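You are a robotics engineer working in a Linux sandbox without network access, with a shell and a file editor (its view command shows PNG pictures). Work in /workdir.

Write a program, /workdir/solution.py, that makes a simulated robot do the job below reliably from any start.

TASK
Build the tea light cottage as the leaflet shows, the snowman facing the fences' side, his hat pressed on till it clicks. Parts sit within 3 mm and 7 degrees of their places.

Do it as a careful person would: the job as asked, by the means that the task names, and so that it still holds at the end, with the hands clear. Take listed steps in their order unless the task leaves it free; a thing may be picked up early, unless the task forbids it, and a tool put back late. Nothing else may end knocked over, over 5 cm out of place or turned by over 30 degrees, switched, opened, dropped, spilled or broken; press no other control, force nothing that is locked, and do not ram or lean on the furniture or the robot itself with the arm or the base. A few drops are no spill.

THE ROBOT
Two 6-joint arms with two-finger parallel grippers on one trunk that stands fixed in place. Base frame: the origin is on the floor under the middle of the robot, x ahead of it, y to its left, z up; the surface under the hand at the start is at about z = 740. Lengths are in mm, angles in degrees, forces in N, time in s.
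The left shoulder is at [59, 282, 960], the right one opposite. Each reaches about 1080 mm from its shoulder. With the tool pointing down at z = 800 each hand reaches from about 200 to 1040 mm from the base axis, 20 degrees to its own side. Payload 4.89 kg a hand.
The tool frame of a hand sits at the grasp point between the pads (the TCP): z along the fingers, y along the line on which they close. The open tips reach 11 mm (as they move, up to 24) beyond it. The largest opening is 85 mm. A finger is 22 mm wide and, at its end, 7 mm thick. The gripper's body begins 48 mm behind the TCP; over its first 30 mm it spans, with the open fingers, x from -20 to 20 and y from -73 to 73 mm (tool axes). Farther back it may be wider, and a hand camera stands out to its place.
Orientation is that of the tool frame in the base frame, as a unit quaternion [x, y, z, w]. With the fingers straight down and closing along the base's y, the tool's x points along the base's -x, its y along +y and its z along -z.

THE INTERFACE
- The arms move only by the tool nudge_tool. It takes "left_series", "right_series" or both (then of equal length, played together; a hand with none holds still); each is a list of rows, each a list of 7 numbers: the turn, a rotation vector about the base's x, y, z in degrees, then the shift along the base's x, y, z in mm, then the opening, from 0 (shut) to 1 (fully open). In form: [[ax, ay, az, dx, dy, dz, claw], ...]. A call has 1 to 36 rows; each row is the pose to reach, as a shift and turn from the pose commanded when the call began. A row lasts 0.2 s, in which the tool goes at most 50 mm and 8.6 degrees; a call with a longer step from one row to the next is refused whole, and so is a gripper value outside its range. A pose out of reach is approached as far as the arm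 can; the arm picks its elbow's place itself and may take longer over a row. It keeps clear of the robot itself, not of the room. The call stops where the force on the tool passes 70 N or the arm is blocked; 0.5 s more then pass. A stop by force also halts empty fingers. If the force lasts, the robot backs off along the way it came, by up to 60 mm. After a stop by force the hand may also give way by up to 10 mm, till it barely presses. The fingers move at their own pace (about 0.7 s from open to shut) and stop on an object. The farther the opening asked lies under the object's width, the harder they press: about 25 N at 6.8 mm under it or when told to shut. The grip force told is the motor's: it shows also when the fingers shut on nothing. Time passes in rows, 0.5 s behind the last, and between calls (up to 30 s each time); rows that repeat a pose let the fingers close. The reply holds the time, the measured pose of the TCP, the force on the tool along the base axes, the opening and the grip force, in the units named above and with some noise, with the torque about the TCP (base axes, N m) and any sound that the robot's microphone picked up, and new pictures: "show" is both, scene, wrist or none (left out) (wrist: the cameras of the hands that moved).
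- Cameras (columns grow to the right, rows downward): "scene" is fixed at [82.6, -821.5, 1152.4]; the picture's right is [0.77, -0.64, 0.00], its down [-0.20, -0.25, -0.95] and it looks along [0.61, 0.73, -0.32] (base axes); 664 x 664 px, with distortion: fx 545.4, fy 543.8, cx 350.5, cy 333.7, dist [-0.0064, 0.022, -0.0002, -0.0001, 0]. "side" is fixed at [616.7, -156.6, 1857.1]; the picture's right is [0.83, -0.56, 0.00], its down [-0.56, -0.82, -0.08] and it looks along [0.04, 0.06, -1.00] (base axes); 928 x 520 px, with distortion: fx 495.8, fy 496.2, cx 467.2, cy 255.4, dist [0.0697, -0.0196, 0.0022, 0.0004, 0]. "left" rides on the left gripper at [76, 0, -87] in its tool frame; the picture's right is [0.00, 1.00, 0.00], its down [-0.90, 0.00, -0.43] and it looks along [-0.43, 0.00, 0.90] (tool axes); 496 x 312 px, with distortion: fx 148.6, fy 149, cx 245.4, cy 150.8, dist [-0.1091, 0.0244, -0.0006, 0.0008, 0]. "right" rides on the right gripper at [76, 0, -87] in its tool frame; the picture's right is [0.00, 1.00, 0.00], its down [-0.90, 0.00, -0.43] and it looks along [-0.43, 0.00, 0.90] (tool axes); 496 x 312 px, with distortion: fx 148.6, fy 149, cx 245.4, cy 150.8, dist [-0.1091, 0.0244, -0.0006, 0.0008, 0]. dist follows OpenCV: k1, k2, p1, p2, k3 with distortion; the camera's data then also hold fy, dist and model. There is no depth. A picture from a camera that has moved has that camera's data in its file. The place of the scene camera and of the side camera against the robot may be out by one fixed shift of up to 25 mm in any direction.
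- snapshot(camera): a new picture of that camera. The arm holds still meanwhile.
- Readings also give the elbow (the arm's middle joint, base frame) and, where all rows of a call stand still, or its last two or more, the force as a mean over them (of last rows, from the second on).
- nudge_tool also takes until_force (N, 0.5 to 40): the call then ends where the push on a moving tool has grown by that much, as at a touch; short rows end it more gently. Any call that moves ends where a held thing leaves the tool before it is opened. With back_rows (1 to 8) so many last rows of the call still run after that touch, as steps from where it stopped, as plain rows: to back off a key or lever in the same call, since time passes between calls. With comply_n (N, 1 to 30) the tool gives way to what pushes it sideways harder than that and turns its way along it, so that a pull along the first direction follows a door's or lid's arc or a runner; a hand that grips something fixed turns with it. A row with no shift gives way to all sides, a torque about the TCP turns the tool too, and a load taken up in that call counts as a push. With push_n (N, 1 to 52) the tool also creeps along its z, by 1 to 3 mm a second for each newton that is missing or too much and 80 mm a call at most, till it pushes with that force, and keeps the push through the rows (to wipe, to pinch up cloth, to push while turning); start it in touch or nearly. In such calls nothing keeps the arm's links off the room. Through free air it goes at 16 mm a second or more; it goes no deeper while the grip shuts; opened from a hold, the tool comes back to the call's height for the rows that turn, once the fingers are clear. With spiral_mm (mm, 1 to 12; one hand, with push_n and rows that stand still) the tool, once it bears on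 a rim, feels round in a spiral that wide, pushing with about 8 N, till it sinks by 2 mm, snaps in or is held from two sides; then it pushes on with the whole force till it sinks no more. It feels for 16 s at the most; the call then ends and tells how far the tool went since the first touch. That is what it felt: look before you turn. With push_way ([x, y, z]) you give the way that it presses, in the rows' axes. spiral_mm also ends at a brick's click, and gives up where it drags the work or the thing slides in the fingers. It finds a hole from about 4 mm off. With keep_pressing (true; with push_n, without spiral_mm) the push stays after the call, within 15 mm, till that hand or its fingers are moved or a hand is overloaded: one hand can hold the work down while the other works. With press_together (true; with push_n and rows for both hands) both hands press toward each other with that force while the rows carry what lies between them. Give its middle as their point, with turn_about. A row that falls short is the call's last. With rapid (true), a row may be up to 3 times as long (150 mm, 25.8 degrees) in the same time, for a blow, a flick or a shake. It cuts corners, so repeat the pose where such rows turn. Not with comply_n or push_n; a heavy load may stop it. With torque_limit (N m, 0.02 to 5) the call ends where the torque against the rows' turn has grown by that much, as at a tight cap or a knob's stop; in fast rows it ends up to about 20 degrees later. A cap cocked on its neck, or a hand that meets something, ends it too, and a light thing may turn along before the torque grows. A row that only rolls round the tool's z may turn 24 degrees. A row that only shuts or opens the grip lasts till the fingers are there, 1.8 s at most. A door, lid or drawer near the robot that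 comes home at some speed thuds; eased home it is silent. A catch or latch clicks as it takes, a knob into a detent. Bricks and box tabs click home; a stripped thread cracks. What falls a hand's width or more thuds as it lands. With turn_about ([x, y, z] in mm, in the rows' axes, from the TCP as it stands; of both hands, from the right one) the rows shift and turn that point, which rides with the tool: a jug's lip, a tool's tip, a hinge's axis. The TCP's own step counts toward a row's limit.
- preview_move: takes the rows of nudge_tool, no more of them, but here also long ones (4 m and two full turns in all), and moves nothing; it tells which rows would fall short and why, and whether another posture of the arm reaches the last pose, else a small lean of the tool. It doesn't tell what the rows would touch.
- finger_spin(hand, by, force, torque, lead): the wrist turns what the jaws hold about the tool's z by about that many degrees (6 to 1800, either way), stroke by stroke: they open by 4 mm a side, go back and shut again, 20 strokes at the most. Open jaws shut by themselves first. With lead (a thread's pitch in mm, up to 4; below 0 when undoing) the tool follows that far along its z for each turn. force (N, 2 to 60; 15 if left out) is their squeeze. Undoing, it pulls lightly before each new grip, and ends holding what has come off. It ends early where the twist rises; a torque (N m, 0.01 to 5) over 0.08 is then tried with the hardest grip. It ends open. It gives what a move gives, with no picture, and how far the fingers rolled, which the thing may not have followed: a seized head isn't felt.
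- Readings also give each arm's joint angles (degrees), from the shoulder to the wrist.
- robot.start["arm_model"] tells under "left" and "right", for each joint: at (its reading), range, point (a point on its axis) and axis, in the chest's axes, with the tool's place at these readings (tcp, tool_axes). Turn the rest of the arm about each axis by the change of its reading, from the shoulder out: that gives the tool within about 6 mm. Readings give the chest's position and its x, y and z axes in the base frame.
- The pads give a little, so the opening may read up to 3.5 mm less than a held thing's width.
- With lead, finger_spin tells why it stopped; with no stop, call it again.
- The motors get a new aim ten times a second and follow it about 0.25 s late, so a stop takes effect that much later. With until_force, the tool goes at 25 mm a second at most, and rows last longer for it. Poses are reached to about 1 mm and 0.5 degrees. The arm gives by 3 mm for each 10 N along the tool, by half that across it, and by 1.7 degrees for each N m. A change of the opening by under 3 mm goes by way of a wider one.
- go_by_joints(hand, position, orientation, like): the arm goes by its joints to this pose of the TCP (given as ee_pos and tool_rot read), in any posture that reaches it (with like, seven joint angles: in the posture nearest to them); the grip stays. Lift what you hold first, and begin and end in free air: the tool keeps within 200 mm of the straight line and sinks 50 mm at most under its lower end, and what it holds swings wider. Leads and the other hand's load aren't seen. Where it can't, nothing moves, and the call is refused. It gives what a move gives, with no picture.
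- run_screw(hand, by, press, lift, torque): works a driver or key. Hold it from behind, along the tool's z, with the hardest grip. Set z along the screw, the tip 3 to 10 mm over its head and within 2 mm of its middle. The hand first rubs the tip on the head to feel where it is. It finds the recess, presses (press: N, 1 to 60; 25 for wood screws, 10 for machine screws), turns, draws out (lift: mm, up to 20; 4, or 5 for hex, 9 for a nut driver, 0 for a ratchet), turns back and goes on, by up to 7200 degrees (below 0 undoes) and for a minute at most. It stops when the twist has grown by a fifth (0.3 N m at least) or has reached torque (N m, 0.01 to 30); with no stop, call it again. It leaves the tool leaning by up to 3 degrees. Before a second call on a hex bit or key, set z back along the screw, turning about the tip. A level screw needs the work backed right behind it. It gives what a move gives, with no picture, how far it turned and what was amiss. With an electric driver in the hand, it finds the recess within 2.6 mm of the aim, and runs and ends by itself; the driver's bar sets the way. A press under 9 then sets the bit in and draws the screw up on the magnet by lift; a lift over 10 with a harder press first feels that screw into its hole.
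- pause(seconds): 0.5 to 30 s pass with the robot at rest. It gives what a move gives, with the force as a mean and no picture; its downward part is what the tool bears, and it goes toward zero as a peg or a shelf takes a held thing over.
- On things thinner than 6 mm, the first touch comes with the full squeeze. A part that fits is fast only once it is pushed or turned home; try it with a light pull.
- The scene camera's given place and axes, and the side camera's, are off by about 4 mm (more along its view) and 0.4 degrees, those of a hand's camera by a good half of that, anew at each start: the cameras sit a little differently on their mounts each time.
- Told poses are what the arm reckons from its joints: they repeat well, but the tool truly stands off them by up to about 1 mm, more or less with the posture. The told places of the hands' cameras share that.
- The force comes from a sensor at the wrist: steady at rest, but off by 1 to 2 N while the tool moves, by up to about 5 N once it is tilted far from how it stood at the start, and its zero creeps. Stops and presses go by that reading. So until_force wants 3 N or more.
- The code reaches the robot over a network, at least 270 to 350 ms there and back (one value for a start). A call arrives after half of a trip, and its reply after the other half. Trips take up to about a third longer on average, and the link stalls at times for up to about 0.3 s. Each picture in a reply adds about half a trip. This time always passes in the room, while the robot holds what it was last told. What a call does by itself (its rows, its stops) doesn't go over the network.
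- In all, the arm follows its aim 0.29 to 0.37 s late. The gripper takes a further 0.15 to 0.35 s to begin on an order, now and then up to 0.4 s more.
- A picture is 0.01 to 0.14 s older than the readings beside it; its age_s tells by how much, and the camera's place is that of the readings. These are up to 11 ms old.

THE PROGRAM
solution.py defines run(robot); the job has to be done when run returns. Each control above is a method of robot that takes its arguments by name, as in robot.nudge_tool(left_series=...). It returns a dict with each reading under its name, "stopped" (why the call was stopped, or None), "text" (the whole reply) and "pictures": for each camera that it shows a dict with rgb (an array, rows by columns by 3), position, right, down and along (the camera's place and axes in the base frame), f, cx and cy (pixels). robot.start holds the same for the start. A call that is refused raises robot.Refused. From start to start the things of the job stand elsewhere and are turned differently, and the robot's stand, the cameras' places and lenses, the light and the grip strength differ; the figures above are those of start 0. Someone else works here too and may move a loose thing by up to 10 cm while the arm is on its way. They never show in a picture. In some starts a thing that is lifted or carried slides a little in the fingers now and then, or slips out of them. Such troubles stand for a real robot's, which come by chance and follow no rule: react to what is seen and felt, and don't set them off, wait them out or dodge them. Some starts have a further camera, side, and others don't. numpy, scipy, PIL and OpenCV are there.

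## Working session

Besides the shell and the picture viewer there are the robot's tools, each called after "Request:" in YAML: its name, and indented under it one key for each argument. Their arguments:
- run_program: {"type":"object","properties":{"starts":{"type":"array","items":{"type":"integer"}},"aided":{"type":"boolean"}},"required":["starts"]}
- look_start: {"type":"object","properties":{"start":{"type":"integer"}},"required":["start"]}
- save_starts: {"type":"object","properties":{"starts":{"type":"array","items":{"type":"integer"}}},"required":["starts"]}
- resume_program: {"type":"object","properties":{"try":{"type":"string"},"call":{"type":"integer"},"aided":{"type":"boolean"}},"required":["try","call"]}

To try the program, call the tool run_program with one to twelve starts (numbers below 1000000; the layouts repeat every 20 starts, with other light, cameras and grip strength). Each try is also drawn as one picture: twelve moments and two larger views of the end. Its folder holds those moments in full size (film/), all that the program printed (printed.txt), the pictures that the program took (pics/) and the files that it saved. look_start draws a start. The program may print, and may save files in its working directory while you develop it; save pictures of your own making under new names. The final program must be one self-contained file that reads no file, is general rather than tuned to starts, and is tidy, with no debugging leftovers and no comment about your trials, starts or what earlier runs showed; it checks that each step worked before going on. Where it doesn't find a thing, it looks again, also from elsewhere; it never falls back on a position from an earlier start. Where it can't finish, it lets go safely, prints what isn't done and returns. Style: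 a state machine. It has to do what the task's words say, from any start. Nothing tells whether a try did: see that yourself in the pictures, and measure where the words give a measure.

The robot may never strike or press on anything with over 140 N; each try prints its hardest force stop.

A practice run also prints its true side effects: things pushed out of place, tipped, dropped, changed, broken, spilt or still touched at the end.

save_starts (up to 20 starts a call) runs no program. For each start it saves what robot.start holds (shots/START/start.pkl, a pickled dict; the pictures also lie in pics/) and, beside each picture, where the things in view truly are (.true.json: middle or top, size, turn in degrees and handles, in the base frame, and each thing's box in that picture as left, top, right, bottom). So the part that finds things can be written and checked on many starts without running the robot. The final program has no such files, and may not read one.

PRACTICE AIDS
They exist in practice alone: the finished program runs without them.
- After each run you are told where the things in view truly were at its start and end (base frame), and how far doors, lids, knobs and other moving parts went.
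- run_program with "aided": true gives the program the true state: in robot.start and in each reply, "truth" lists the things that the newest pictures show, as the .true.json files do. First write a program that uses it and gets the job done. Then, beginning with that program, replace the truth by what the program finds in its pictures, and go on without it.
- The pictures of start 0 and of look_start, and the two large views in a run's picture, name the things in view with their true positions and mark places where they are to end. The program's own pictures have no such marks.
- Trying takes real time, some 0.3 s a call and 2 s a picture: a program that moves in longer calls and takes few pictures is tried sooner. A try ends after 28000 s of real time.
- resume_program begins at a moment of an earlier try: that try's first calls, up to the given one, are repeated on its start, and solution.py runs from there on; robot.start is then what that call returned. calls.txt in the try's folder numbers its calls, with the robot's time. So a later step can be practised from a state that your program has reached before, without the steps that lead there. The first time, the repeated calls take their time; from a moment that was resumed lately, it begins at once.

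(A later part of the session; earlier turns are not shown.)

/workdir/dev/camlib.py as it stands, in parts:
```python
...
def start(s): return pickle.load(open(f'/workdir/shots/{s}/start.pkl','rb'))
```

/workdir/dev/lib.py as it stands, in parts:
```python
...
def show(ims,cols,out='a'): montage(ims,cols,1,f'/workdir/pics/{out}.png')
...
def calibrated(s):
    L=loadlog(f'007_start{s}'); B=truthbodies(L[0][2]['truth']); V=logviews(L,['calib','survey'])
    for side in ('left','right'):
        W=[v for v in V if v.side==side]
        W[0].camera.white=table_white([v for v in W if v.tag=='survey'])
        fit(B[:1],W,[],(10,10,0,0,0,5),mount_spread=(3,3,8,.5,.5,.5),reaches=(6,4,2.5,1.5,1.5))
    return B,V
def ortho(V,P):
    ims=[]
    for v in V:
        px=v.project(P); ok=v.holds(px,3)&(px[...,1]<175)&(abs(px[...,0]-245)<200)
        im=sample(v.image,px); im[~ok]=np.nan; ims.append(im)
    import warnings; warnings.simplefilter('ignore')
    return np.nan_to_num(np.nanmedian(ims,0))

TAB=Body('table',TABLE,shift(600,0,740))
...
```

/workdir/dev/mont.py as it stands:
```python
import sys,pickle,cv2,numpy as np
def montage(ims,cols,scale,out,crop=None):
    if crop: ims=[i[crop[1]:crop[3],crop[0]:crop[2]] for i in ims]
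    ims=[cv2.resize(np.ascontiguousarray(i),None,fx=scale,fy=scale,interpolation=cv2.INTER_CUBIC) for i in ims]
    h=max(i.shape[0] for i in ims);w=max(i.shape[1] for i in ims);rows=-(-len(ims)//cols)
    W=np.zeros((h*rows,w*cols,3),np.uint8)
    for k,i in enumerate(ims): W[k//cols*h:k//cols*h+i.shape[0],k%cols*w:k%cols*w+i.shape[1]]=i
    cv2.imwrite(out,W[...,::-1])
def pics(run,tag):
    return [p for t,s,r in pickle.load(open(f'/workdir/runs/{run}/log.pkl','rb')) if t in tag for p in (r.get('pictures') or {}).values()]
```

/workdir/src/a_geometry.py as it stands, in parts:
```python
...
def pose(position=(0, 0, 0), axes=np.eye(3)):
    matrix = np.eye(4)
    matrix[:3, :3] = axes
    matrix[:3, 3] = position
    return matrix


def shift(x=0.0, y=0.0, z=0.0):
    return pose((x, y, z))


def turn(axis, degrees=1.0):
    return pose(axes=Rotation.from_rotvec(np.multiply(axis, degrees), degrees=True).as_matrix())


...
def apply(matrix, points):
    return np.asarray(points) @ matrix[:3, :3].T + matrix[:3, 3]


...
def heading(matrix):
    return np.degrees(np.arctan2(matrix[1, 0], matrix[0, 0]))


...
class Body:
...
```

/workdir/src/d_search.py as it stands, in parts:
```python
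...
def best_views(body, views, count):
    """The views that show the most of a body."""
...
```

View /workdir/start0/pics/000_scene.png

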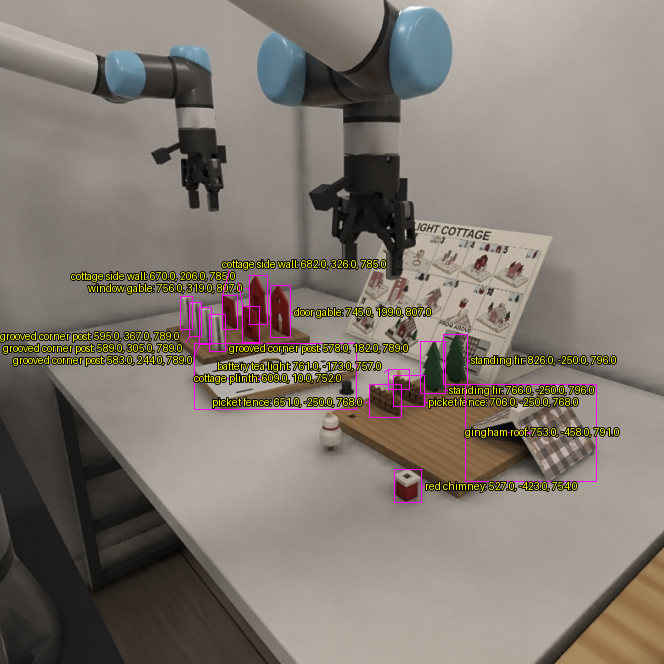

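View /workdir/pics/a.png

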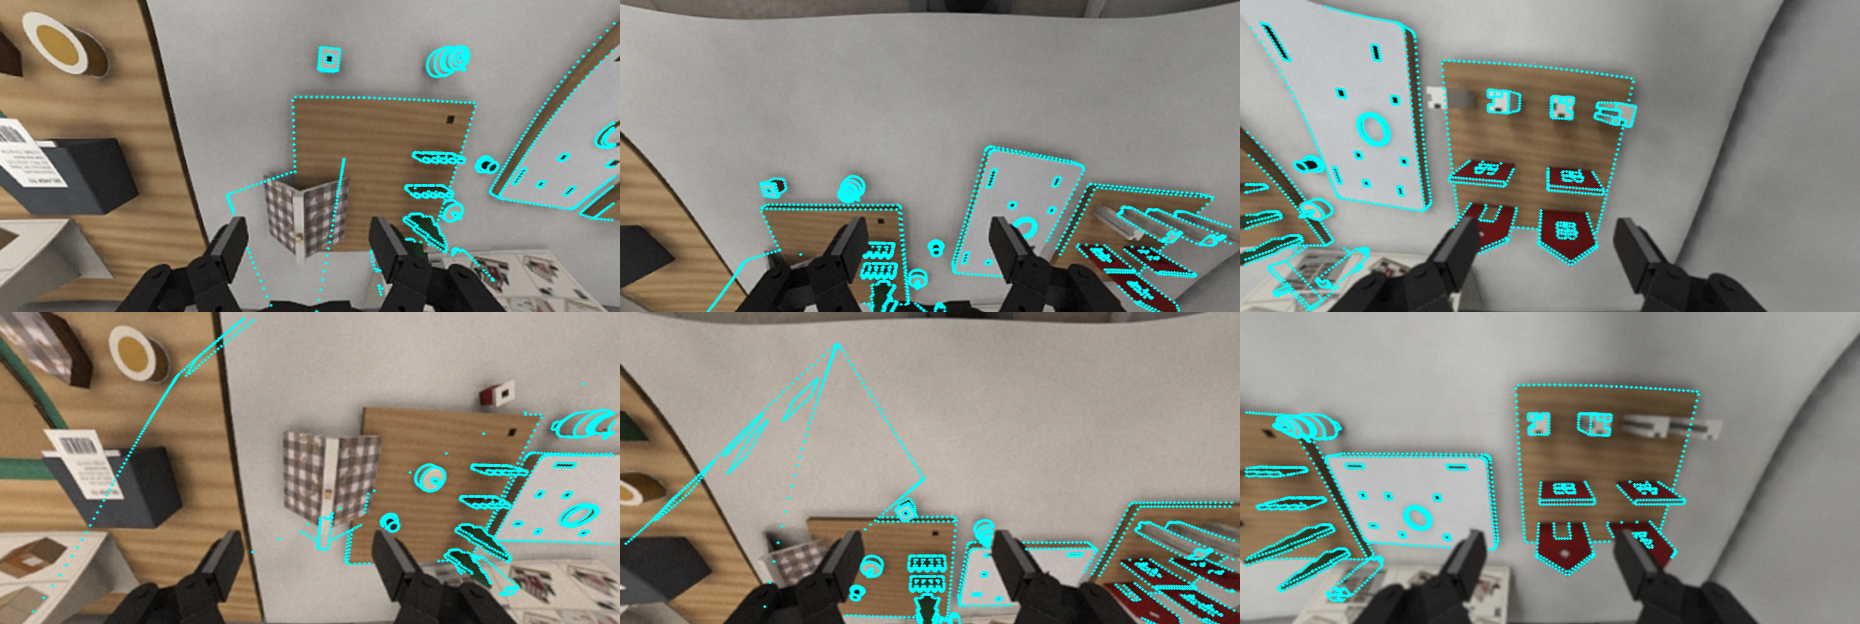

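```bash
cd /workdir; ls pics; python3 - <<'E'
import pickle
for s in range(20):
    st=pickle.load(open(f'shots/{s}/start.pkl','rb'))
    if s==0: print(st.keys()); print(st['arm_model']['right'])
import json,glob
print(glob.glob('shots/0/pics/*'))
T=json.load(open('shots/0/pics/000_scene.true.json'))
print(json.dumps(T)[:3500])
E
```

```text
a.png
b.png
c.png
leaflet.png
scenes0.png
sides0.png
dict_keys(['stopped', 'text', 'time', 'left_ee_pos', 'left_tool_rot', 'left_contact_force', 'left_torque', 'left_width', 'left_gripper_force', 'left_joint angles', 'left_elbow', 'right_ee_pos', 'right_tool_rot', 'right_contact_force', 'right_torque', 'right_width', 'right_gripper_force', 'right_joint angles', 'right_elbow', 'chest position', 'chest axes', 'pictures', 'arm_model'])
{'at': [2.37, 11.61, 0.0, 98.42, 110.06, 90.01, 2.36], 'range': [[-170.0, 170.0], [-95.0, 112.0], [0.0, 0.0], [2.0, 164.0], [-66.0, 273.0], [-170.0, 170.0], [-175.0, 175.0]], 'point': [[60.0, -420.0, 0.0], [54.3, -282.1, 0.0], [54.3, -282.1, 0.0], [145.2, -409.5, 416.3], [513.2, -394.3, 282.0], [507.9, -267.4, 282.0], [607.9, -263.3, 182.1]], 'axis': [[0.0, 0.0, 1.0], [-0.0413, 0.9991, 0.0], [0.0, 0.0, 0.0], [-0.0413, 0.9991, 0.0], [0.0413, -0.9991, 0.0], [-0.9991, -0.0413, -0.0005], [0.0005, -0.0001, -1.0]], 'slides': [False, False, False, False, False, False, False], 'tcp': [608.0, -263.3, 40.1], 'tool_axes': [[-1.0, -0.0002, -0.0005], [-0.0002, 1.0, -0.0001], [0.0005, -0.0001, -1.0]]}
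['shots/0/pics/000_scene.png', 'shots/0/pics/000_left.json', 'shots/0/pics/000_left.png', 'shots/0/pics/000_side.true.json', 'shots/0/pics/000_scene.json', 'shots/0/pics/000_scene.true.json', 'shots/0/pics/000_right.true.json', 'shots/0/pics/000_right.png', 'shots/0/pics/000_left.true.json', 'shots/0/pics/000_side.json', 'shots/0/pics/000_right.json', 'shots/0/pics/000_side.png']
{"time_s": 0.0, "things": [{"name": "cottage plinth", "centre": [609.0, 10.0, 752.0], "size": [268.0, 170.0, 25.0], "yaw": -9.0, "tilt": 0, "foot_top_z": [740.0, 765.0], "box": [194, 343, 356, 409]}, {"name": "battery tea light", "centre": [761.0, -173.0, 757.0], "size": [38.0, 38.0, 34.0], "yaw": -177.0, "tilt": 0, "foot_top_z": [740.0, 774.0], "box": [388, 369, 409, 389]}, {"name": "grooved corner post", "centre": [595.0, 367.0, 789.0], "size": [20.0, 20.0, 86.0], "yaw": -95.0, "tilt": 0, "foot_top_z": [746.0, 832.0], "box": [180, 296, 192, 329]}, {"name": "grooved corner post", "centre": [589.0, 305.0, 789.0], "size": [20.0, 20.0, 86.0], "yaw": -95.0, "tilt": 0, "foot_top_z": [746.0, 832.0], "box": [189, 302, 201, 336]}, {"name": "grooved corner post", "centre": [583.0, 244.0, 789.0], "size": [20.0, 20.0, 86.0], "yaw": -95.0, "tilt": 0, "foot_top_z": [746.0, 832.0], "box": [199, 307, 211, 344]}, {"name": "grooved corner post", "centre": [578.0, 182.0, 789.0], "size": [20.0, 20.0, 86.0], "yaw": -95.0, "tilt": 0, "foot_top_z": [746.0, 832.0], "box": [209, 314, 225, 351]}, {"name": "door gable", "centre": [745.0, 199.0, 807.0], "size": [78.0, 6.0, 122.0], "yaw": -95.0, "tilt": 0, "foot_top_z": [746.0, 868.0], "box": [270, 285, 290, 337]}, {"name": "window gable", "centre": [756.0, 319.0, 807.0], "size": [78.0, 6.0, 122.0], "yaw": -95.0, "tilt": 0, "foot_top_z": [746.0, 868.0], "box": [249, 275,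 267, 324]}, {"name": "cottage side wall", "centre": [670.0, 206.0, 785.0], "size": [68.0, 6.0, 78.0], "yaw": -95.0, "tilt": 0, "foot_top_z": [746.0, 824.0], "box": [242, 306, 259, 342]}, {"name": "standing fir", "centre": [826.0, -250.0, 796.0], "size": [52.0, 8.0, 101.0], "yaw": -90.0, "tilt": 0, "foot_top_z": [746.0, 847.0], "box": [443, 334, 467, 384]}, {"name": "picket fence", "centre": [706.0, -250.0, 768.0], "size": [66.0, 6.0, 45.0], "yaw": -90.0, "tilt": 0, "foot_top_z": [746.0, 791.0], "box": [393, 375, 424, 406]}, {"name": "cottage side wall", "centre": [682.0, 326.0, 785.0], "size": [68.0, 6.0, 78.0], "yaw": -95.0, "tilt": 0, "foot_top_z": [746.0, 824.0], "box": [222, 295, 237, 329]}, {"name": "standing fir", "centre": [766.0, -250.0, 796.0], "size": [52.0, 8.0, 101.0], "yaw": -90.0, "tilt": 0, "foot_top_z": [746.0, 847.0], "box": [420, 341, 445, 393]}, {"name": "picket fence", "centre": [651.0, -250.0, 768.0], "size": [66.0, 6.0, 45.0], "yaw": -90.0, "tilt": 0, "foot_top_z": [746.0, 791.0], "box": [369, 384, 401, 417]}, {"name": "gingham roof", "centre": [753.0, -458.0, 791.0], "size": [144.0, 124.0, 87.0], "yaw": -89.0, "tilt": 7, "foot_top_z": [740.0, 843.0], "box": [465, 384, 596, 481]}, {"name": "red chimney", "centre": [527.0, -423.0, 754.0], "size": [24.0, 24.0, 29.0], "yaw": 86.0, "tilt": 0, "foot_top_z": [740.0, 769.0], "box": [394, 469, 421, 502]}]}
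```

View /workdir/pics/leaflet.png

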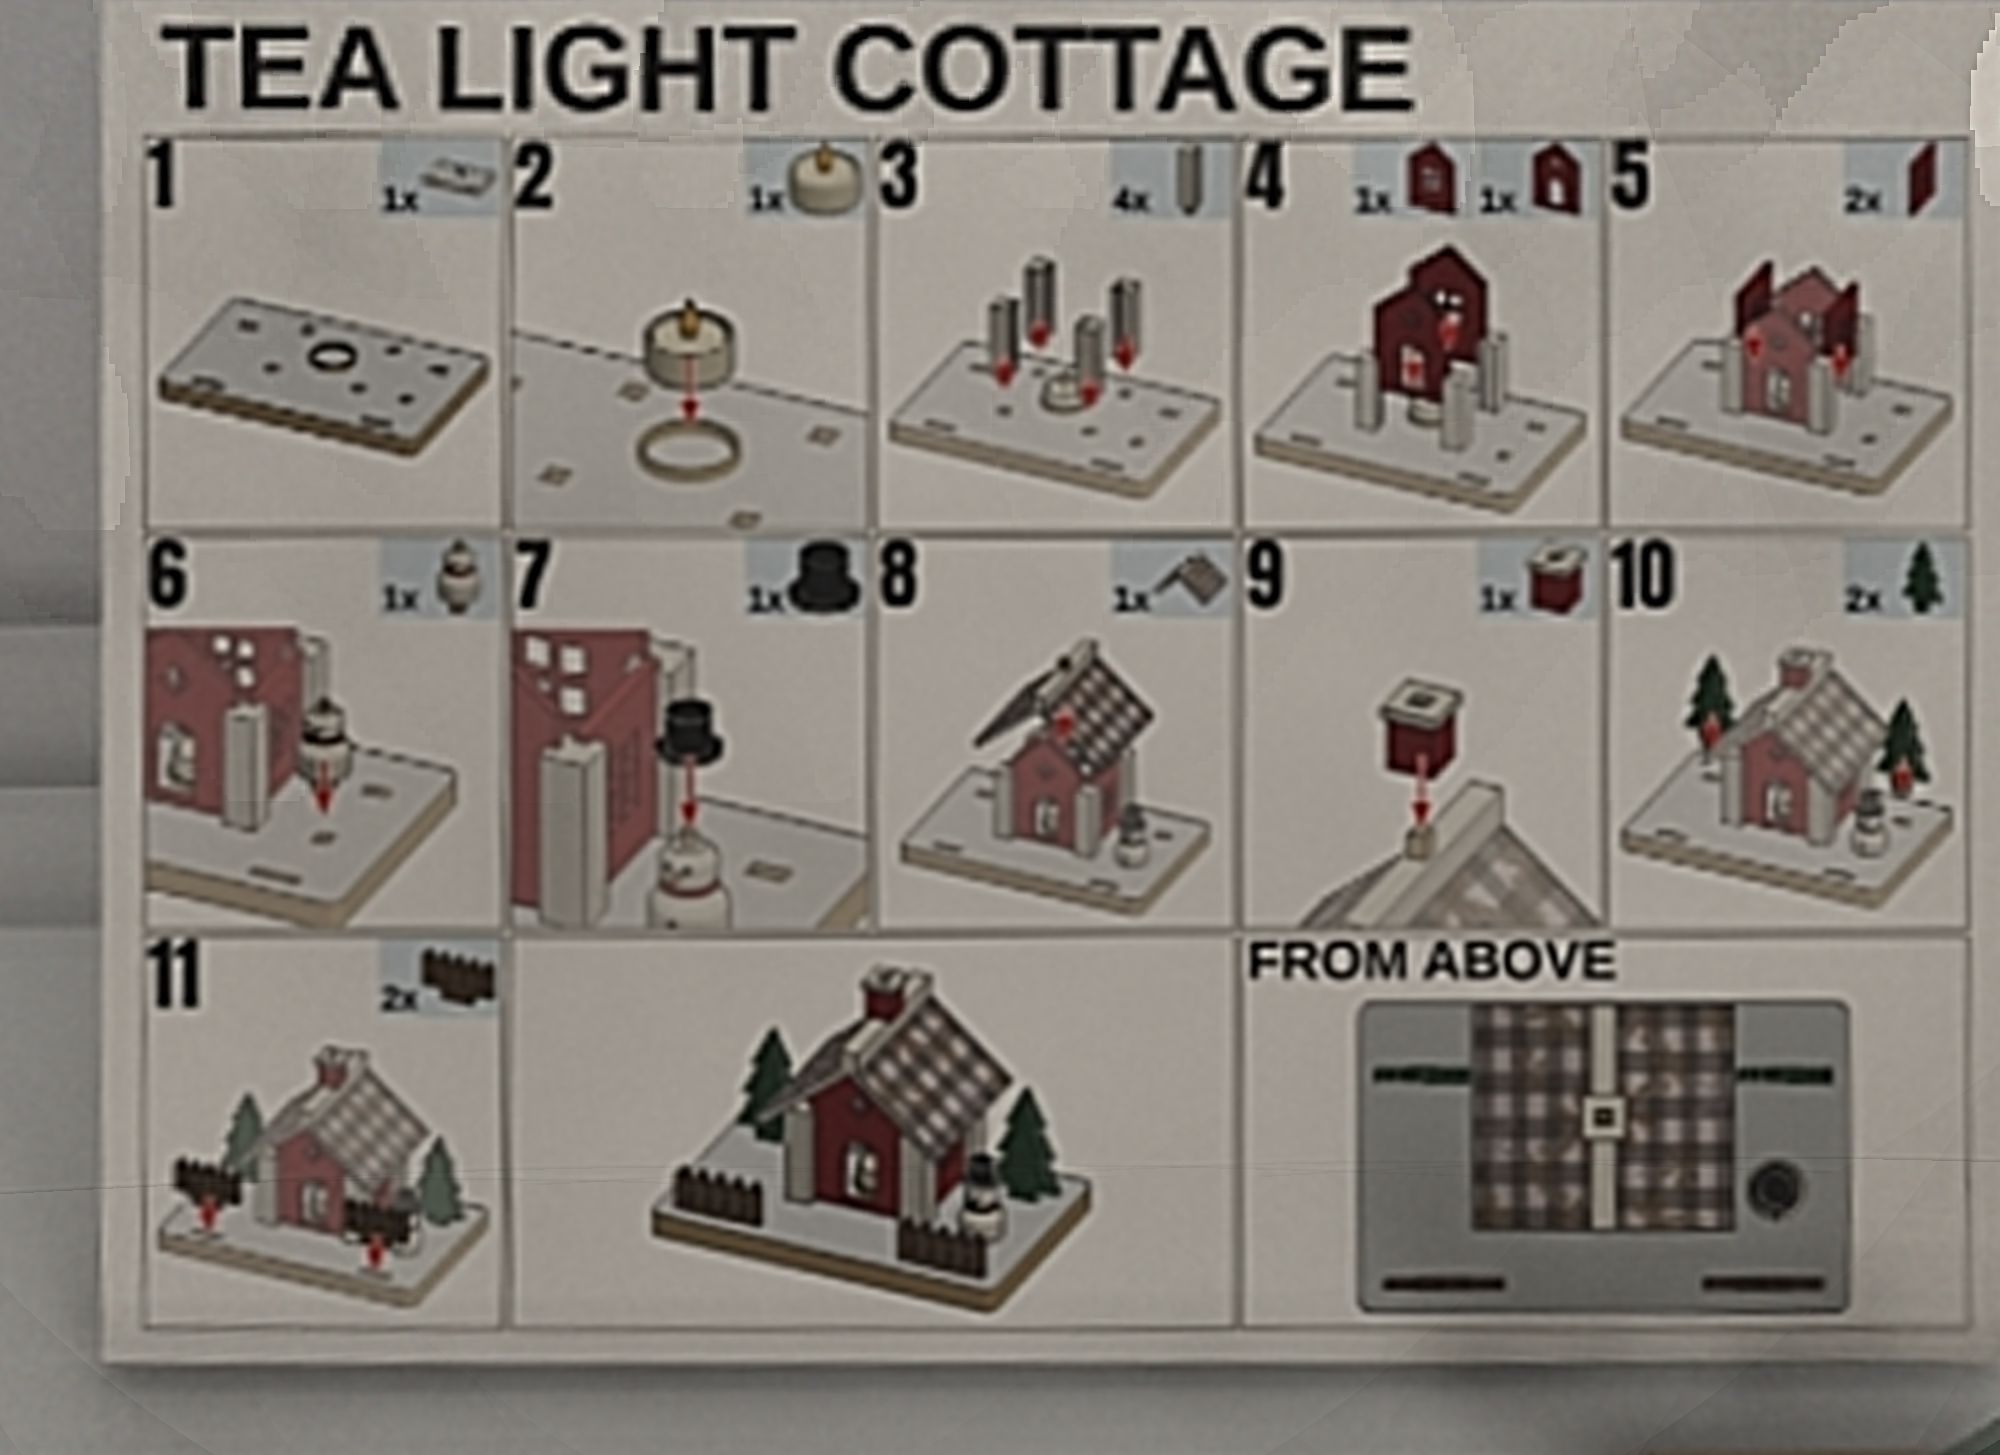

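View /workdir/pics/sides0.png

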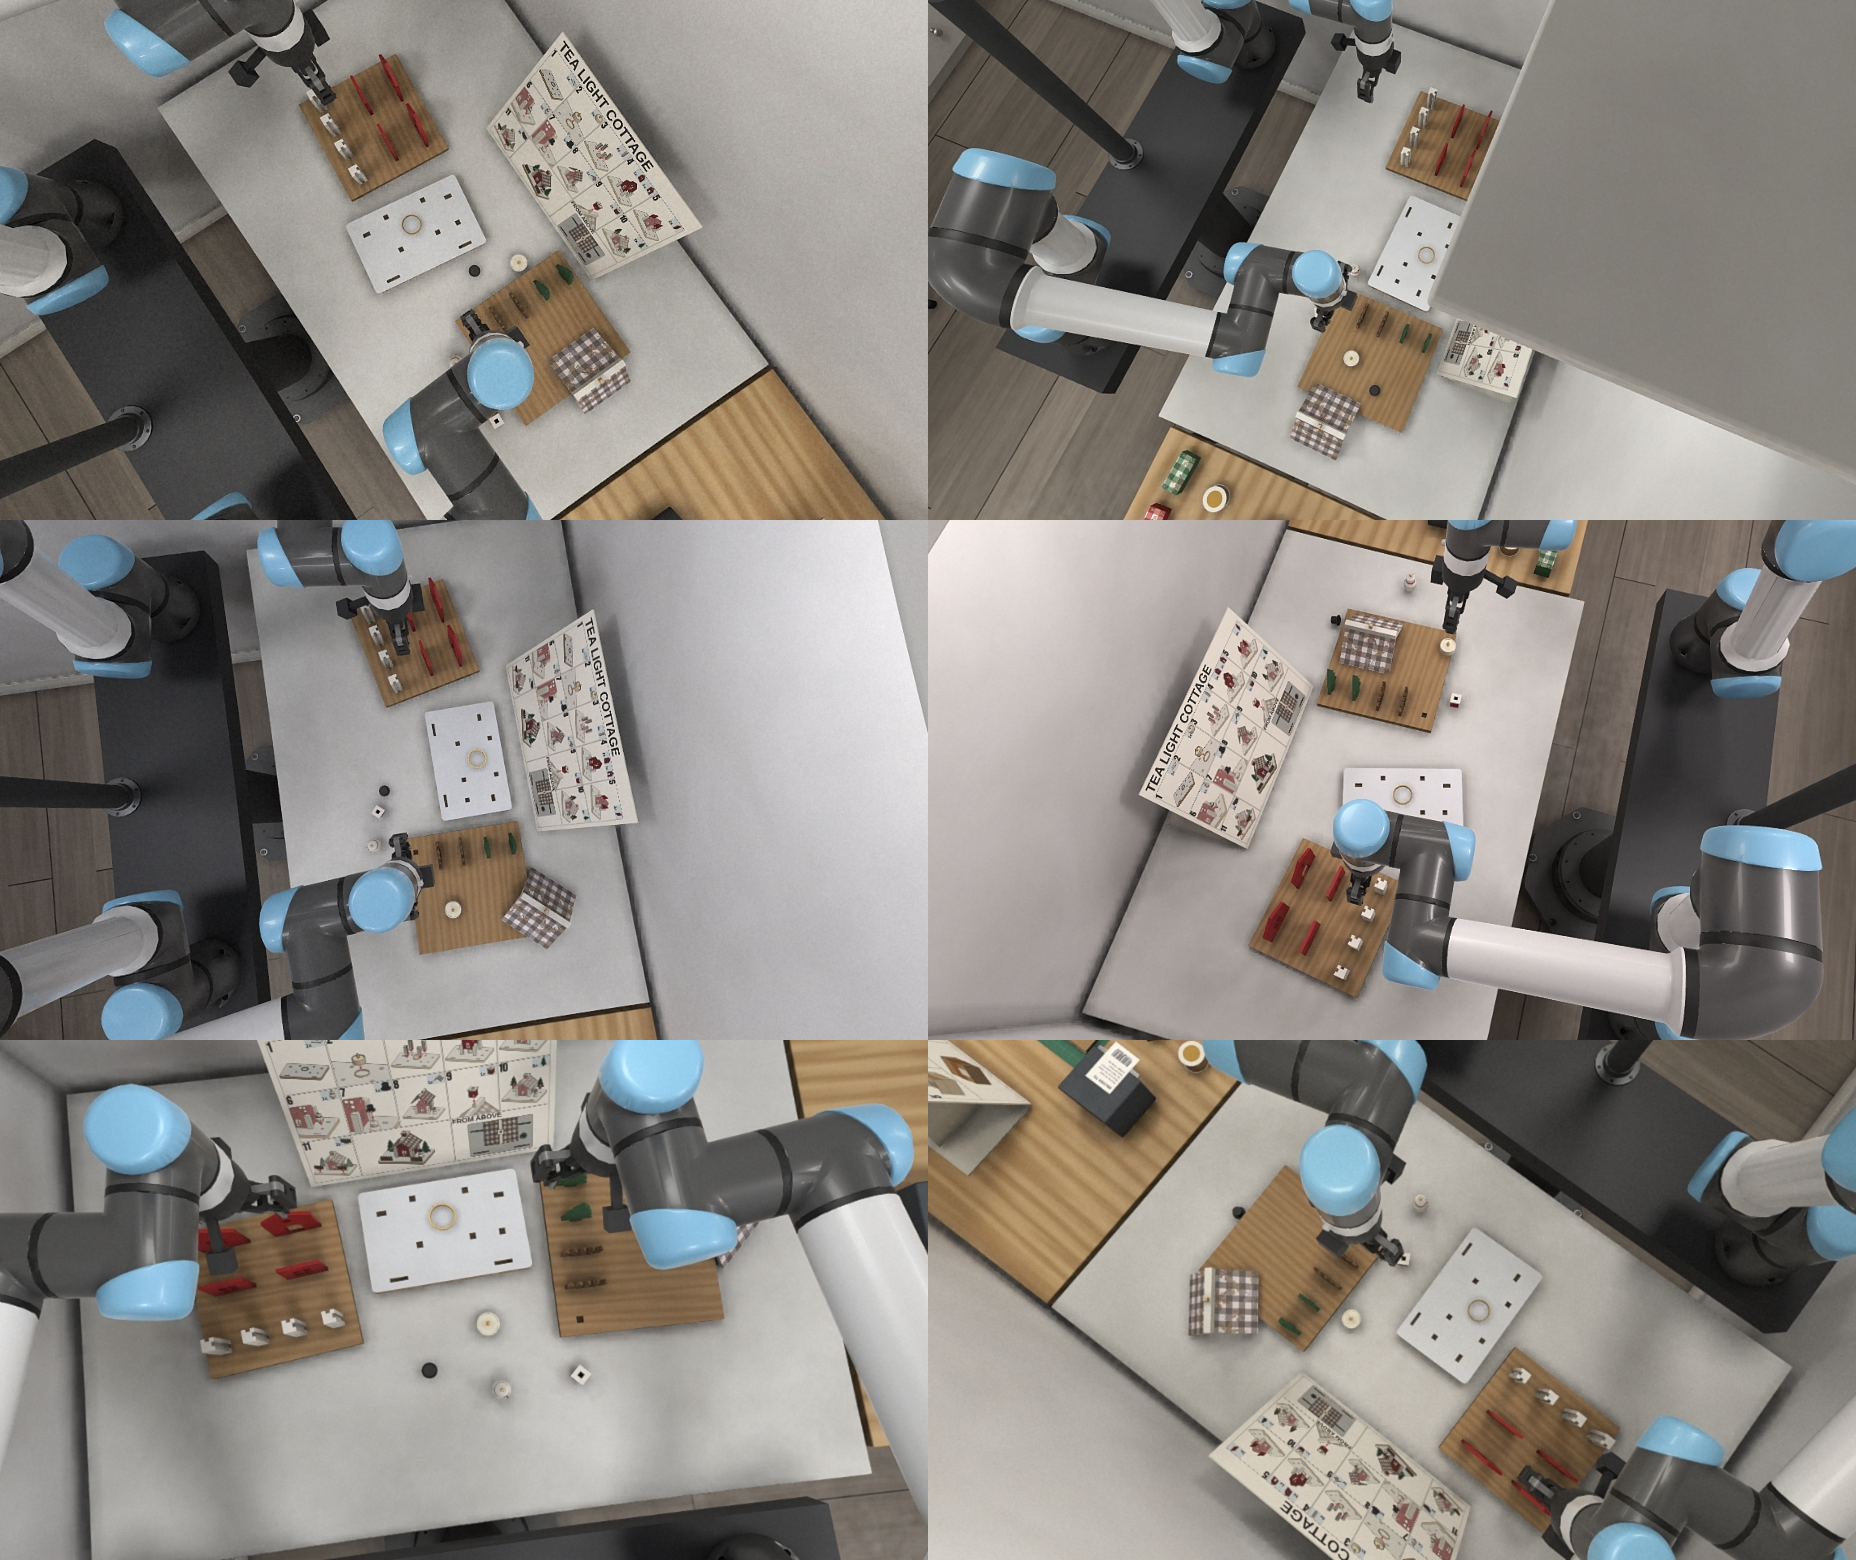

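```bash
cd /workdir/dev; cat > t11.py <<'E'
from lib import *
import json
for s in range(20):
    T={}
    for f in glob.glob(f'/workdir/shots/{s}/pics/*.true.json'):
        for t in json.load(open(f))['things']: T[(t['name'],tuple(t['centre']))]=t
    T=list(T.values())
    out=f'{s:2d} '
    for key,names in (('door',('post','wall','window')),('fence',('fir','fence'))):
        c=[t for t in T if key in t['name']]
        if not c: out+=' none |'; continue
        r=min(c,key=lambda t:t['centre'][0]); P=inv(shift(*r['centre'])@turn(Z,r['yaw']))
        out+=f"{key}{r['centre'][:2]} y{r['yaw']:.0f}: "
        for n in names:
            out+=n[:2]+' '+' '.join(sorted(f"({p[0]:.0f},{p[1]:.0f})"+(f"!{t['yaw']-r['yaw']:.0f}" if abs(t['yaw']-r['yaw'])>1.5 else '') for t in T if n in t['name'] for p in [apply(P,t['centre'])]))+' '
    pl=[t for t in T if 'plinth' in t['name']]
    if s<7 or '!' in out: print(out)
    print('     ',s,'plinth',pl[0]['centre'][:2],pl[0]['yaw'],[(t['name'].split()[-1],t['centre'],t['yaw'],t['tilt']) for t in T if any(n in t['name'] for n in('roof',))], [ (t['centre'][:2],t['yaw']) for t in T if 'door' in t['name']],[ (t['centre'][:2],t['yaw']) for t in T if 'fir' in t['name']][:1])
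E
python3 t11.py | sed 's/\.0//g'
```

```text
 0 door[745, 199] y-95: po (-154,-164) (-31,-165) (-92,-165) (31,-165) wa (-0,-75) (-121,-74) wi (-121,0) fence[651, -250] y-90: fi (0,115) (0,175) fe (0,0) (0,55) 
      0 plinth [609, 10] -9 [('roof', [753, -458, 791], -89, 7)] [([745, 199], -95)] [([826, -250], -90)]
 1 door[755, 313] y-90: po (-153,-164) (-29,-165) (-91,-164) (33,-165) wa (-120,-74) (0,-75) wi (-120,1) fence[651, -150] y-90: fi (0,115) (0,175) fe (0,0) (0,55) 
      1 plinth [719, 62] -92 [('roof', [668, -420, 791], -92, 7)] [([755, 313], -90)] [([826, -150], -90)]
 2 door[716, 238] y-77: po (-154,-165) (-30,-165) (-91,-165) (33,-166) wa (-0,-76) (-120,-75) wi (-120,0) fence[601, -250] y-90: fi (0,115) (0,175) fe (0,0) (0,55) 
      2 plinth [705, -36] -89 [('roof', [820, -405, 791], 49, 7)] [([716, 238], -77)] [([776, -250], -90)]
 3 door[792, 342] y-98: po (-154,-165) (-30,-166) (-92,-165) (32,-165) wa (-0,-76) (-121,-76) wi (-120,0) fence[698, -101] y-89: fi (-1,115) (-2,175) fe (-1,55) (0,-0) 
      3 plinth [631, 139] -164 [('roof', [816, -235, 800], -89, 0)] [([792, 342], -98)] [([873, -96], -89)]
 4 door[696, 211] y-84: po (-153,-165) (-29,-165) (-91,-164) (33,-164) wa (-119,-75) (0,-74) wi (-120,1) fence[542, -251] y-91: fi (-0,115) (-0,175) fe (-0,0) (0,55) 
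      4 plinth [665, -32] -88 [('roof', [633, -487, 791], -136, 7)] [([696, 211], -84)] [([717, -254], -91)]
 5 door[697, 242] y-91: po (-152,-166) (-28,-166) (-90,-166) (34,-165) wa (-120,-75) (0,-75) wi (-120,-0) fence[551, -200] y-90: fi (0,115) (0,175) fe (0,0) (0,55) 
      5 plinth [473, 57] 1 [('roof', [775, -341, 791], 129, 7)] [([697, 242], -91)] [([726, -200], -90)]
 6 door[733, 286] y-74: po (-152,-165) (-29,-165) (-91,-165) (33,-165) wa (-119,-75) (0,-76) wi (-120,-0) fence[592, -194] y-89: fi (0,115) (0,175) fe (-0,55) (0,0) 
      6 plinth [643, 18] 158 [('roof', [787, -319, 791], 151, 7)] [([733, 286], -74)] [([767, -191], -89)]
      7 plinth [592, -39] 14 [('roof', [526, -511, 791], 84, 7)] [([696, 218], -75)] [([722, -229], -88)]
      8 plinth [700, 1] -93 [('roof', [740, -435, 791], -28, 7)] [([734, 278], -77)] [([766, -204], -89)]
      9 plinth [479, -40] 154 [('roof', [671, -453, 791], 62, 7)] [([692, 182], -92)] [([722, -245], -90)]
      10 plinth [616, -33] -175 [('roof', [736, -445, 791], -90, 7)] [([702, 239], -81)] [([726, -250], -90)]
      11 plinth [561, -48] 22 [('roof', [639, -458, 791], 93, 7)] [([676, 203], -97)] [([726, -250], -90)]
      12 plinth [559, 15] 7 [('roof', [737, -397, 791], 90, 7)] [([730, 251], -83)] [([776, -200], -90)]
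      13 plinth [618, -36] -180 [('roof', [654, -457, 791], 65, 7)] [([696, 260], -74)] [([726, -250], -90)]
      14 plinth [611, -26] -87 [('roof', [647, -480, 798], -38, 10)] [([676, 263], -70)] [([726, -250], -90)]
      15 plinth [657, -28] -96 [('roof', [680, -457, 800], -19, 0)] [([685, 205], -95)] [([726, -250], -90)]
      16 plinth [628, -17] -95 [('roof', [709, -454, 791], 164, 7)] [([685, 213], -94)] [([726, -250], -90)]
      17 plinth [613, 14] -87 [('roof', [631, -442, 796], 174, 11)] [([677, 257], -88)] [([726, -200], -90)]
      18 plinth [653, -39] -84 [('roof', [721, -461, 794], 40, 10)] [([650, 213], -95)] [([725, -258], -90)]
      19 plinth [567, 10] 98 [('roof', [774, -450, 795], 5, 10)] [([796, 245], -95)] [([876, -200], -90)]
```

```bash
cd /workdir/dev; cat > t12.py <<'E'
from lib import *
import os
os.makedirs('/workdir/cache',exist_ok=True)
ims=[]
for s in (0,1,2,3,4,5):
    B,V=calibrated(s)
    door=[b for b in B if b.name=='door'][0]; fence=min([b for b in B if b.name=='fence'],key=lambda b:b.pose[0,3])
    out=[]
    for n,ref,off in (('small tray',door,(-60,-80)),('large tray',fence,(105,55))):
        P=ref.pose@shift(*off,10); P[2,3]=756
        b=Body(n,KINDS[n].shape,P if n[0]=='s' else P@turn(Z,90)); W=best_views(b,[v for v in V if v.tag=='survey'],5)
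        fit([b],W,[TAB]+B,(10,10,0,0,0,3),reaches=(8,6,4,3,2,1.5))
        out.append((n,apply(inv(ref.pose),b.pose[:3,3]).round(1),round(heading(inv(ref.pose)@b.pose),1)))
        if n[0]=='l' and s<4:
            g=np.mgrid[-150:150:1.,-150:150:1.]; Q=apply(b.pose,np.dstack([g[1],-g[0],0*g[0]]))
            ims.append((ortho([v for v in V if v.tag=='survey'],Q)*200).clip(0,255).astype('u1'))
    print(s,out)
show(ims,4)
E
python3 t12.py
```

```text
0 [('small tray', array([-59.8, -84.6,  10. ]), np.float64(-0.5)), ('large tray', array([85.5, 60.5, 10.5]), np.float64(90.1))]
1 [('small tray', array([-60.7, -84.6,  10. ]), np.float64(-0.1)), ('large tray', array([104.8,  60. ,  10.5]), np.float64(89.9))]
2 [('small tray', array([-59.7, -85. ,  10. ]), np.float64(-0.3)), ('large tray', array([85.5, 60.6, 10.5]), np.float64(90.0))]
3 [('small tray', array([-60.2, -86.5,  10. ]), np.float64(-0.1)), ('large tray', array([84.9, 59.2, 10.5]), np.float64(90.4))]
4 [('small tray', array([-60. , -83.3,  10. ]), np.float64(0.0)), ('large tray', array([85.5, 61.5, 10.5]), np.float64(90.1))]
5 [('small tray', array([-58.5, -85.5,  10. ]), np.float64(0.1)), ('large tray', array([86. , 59.9, 10.5]), np.float64(89.9))]
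```

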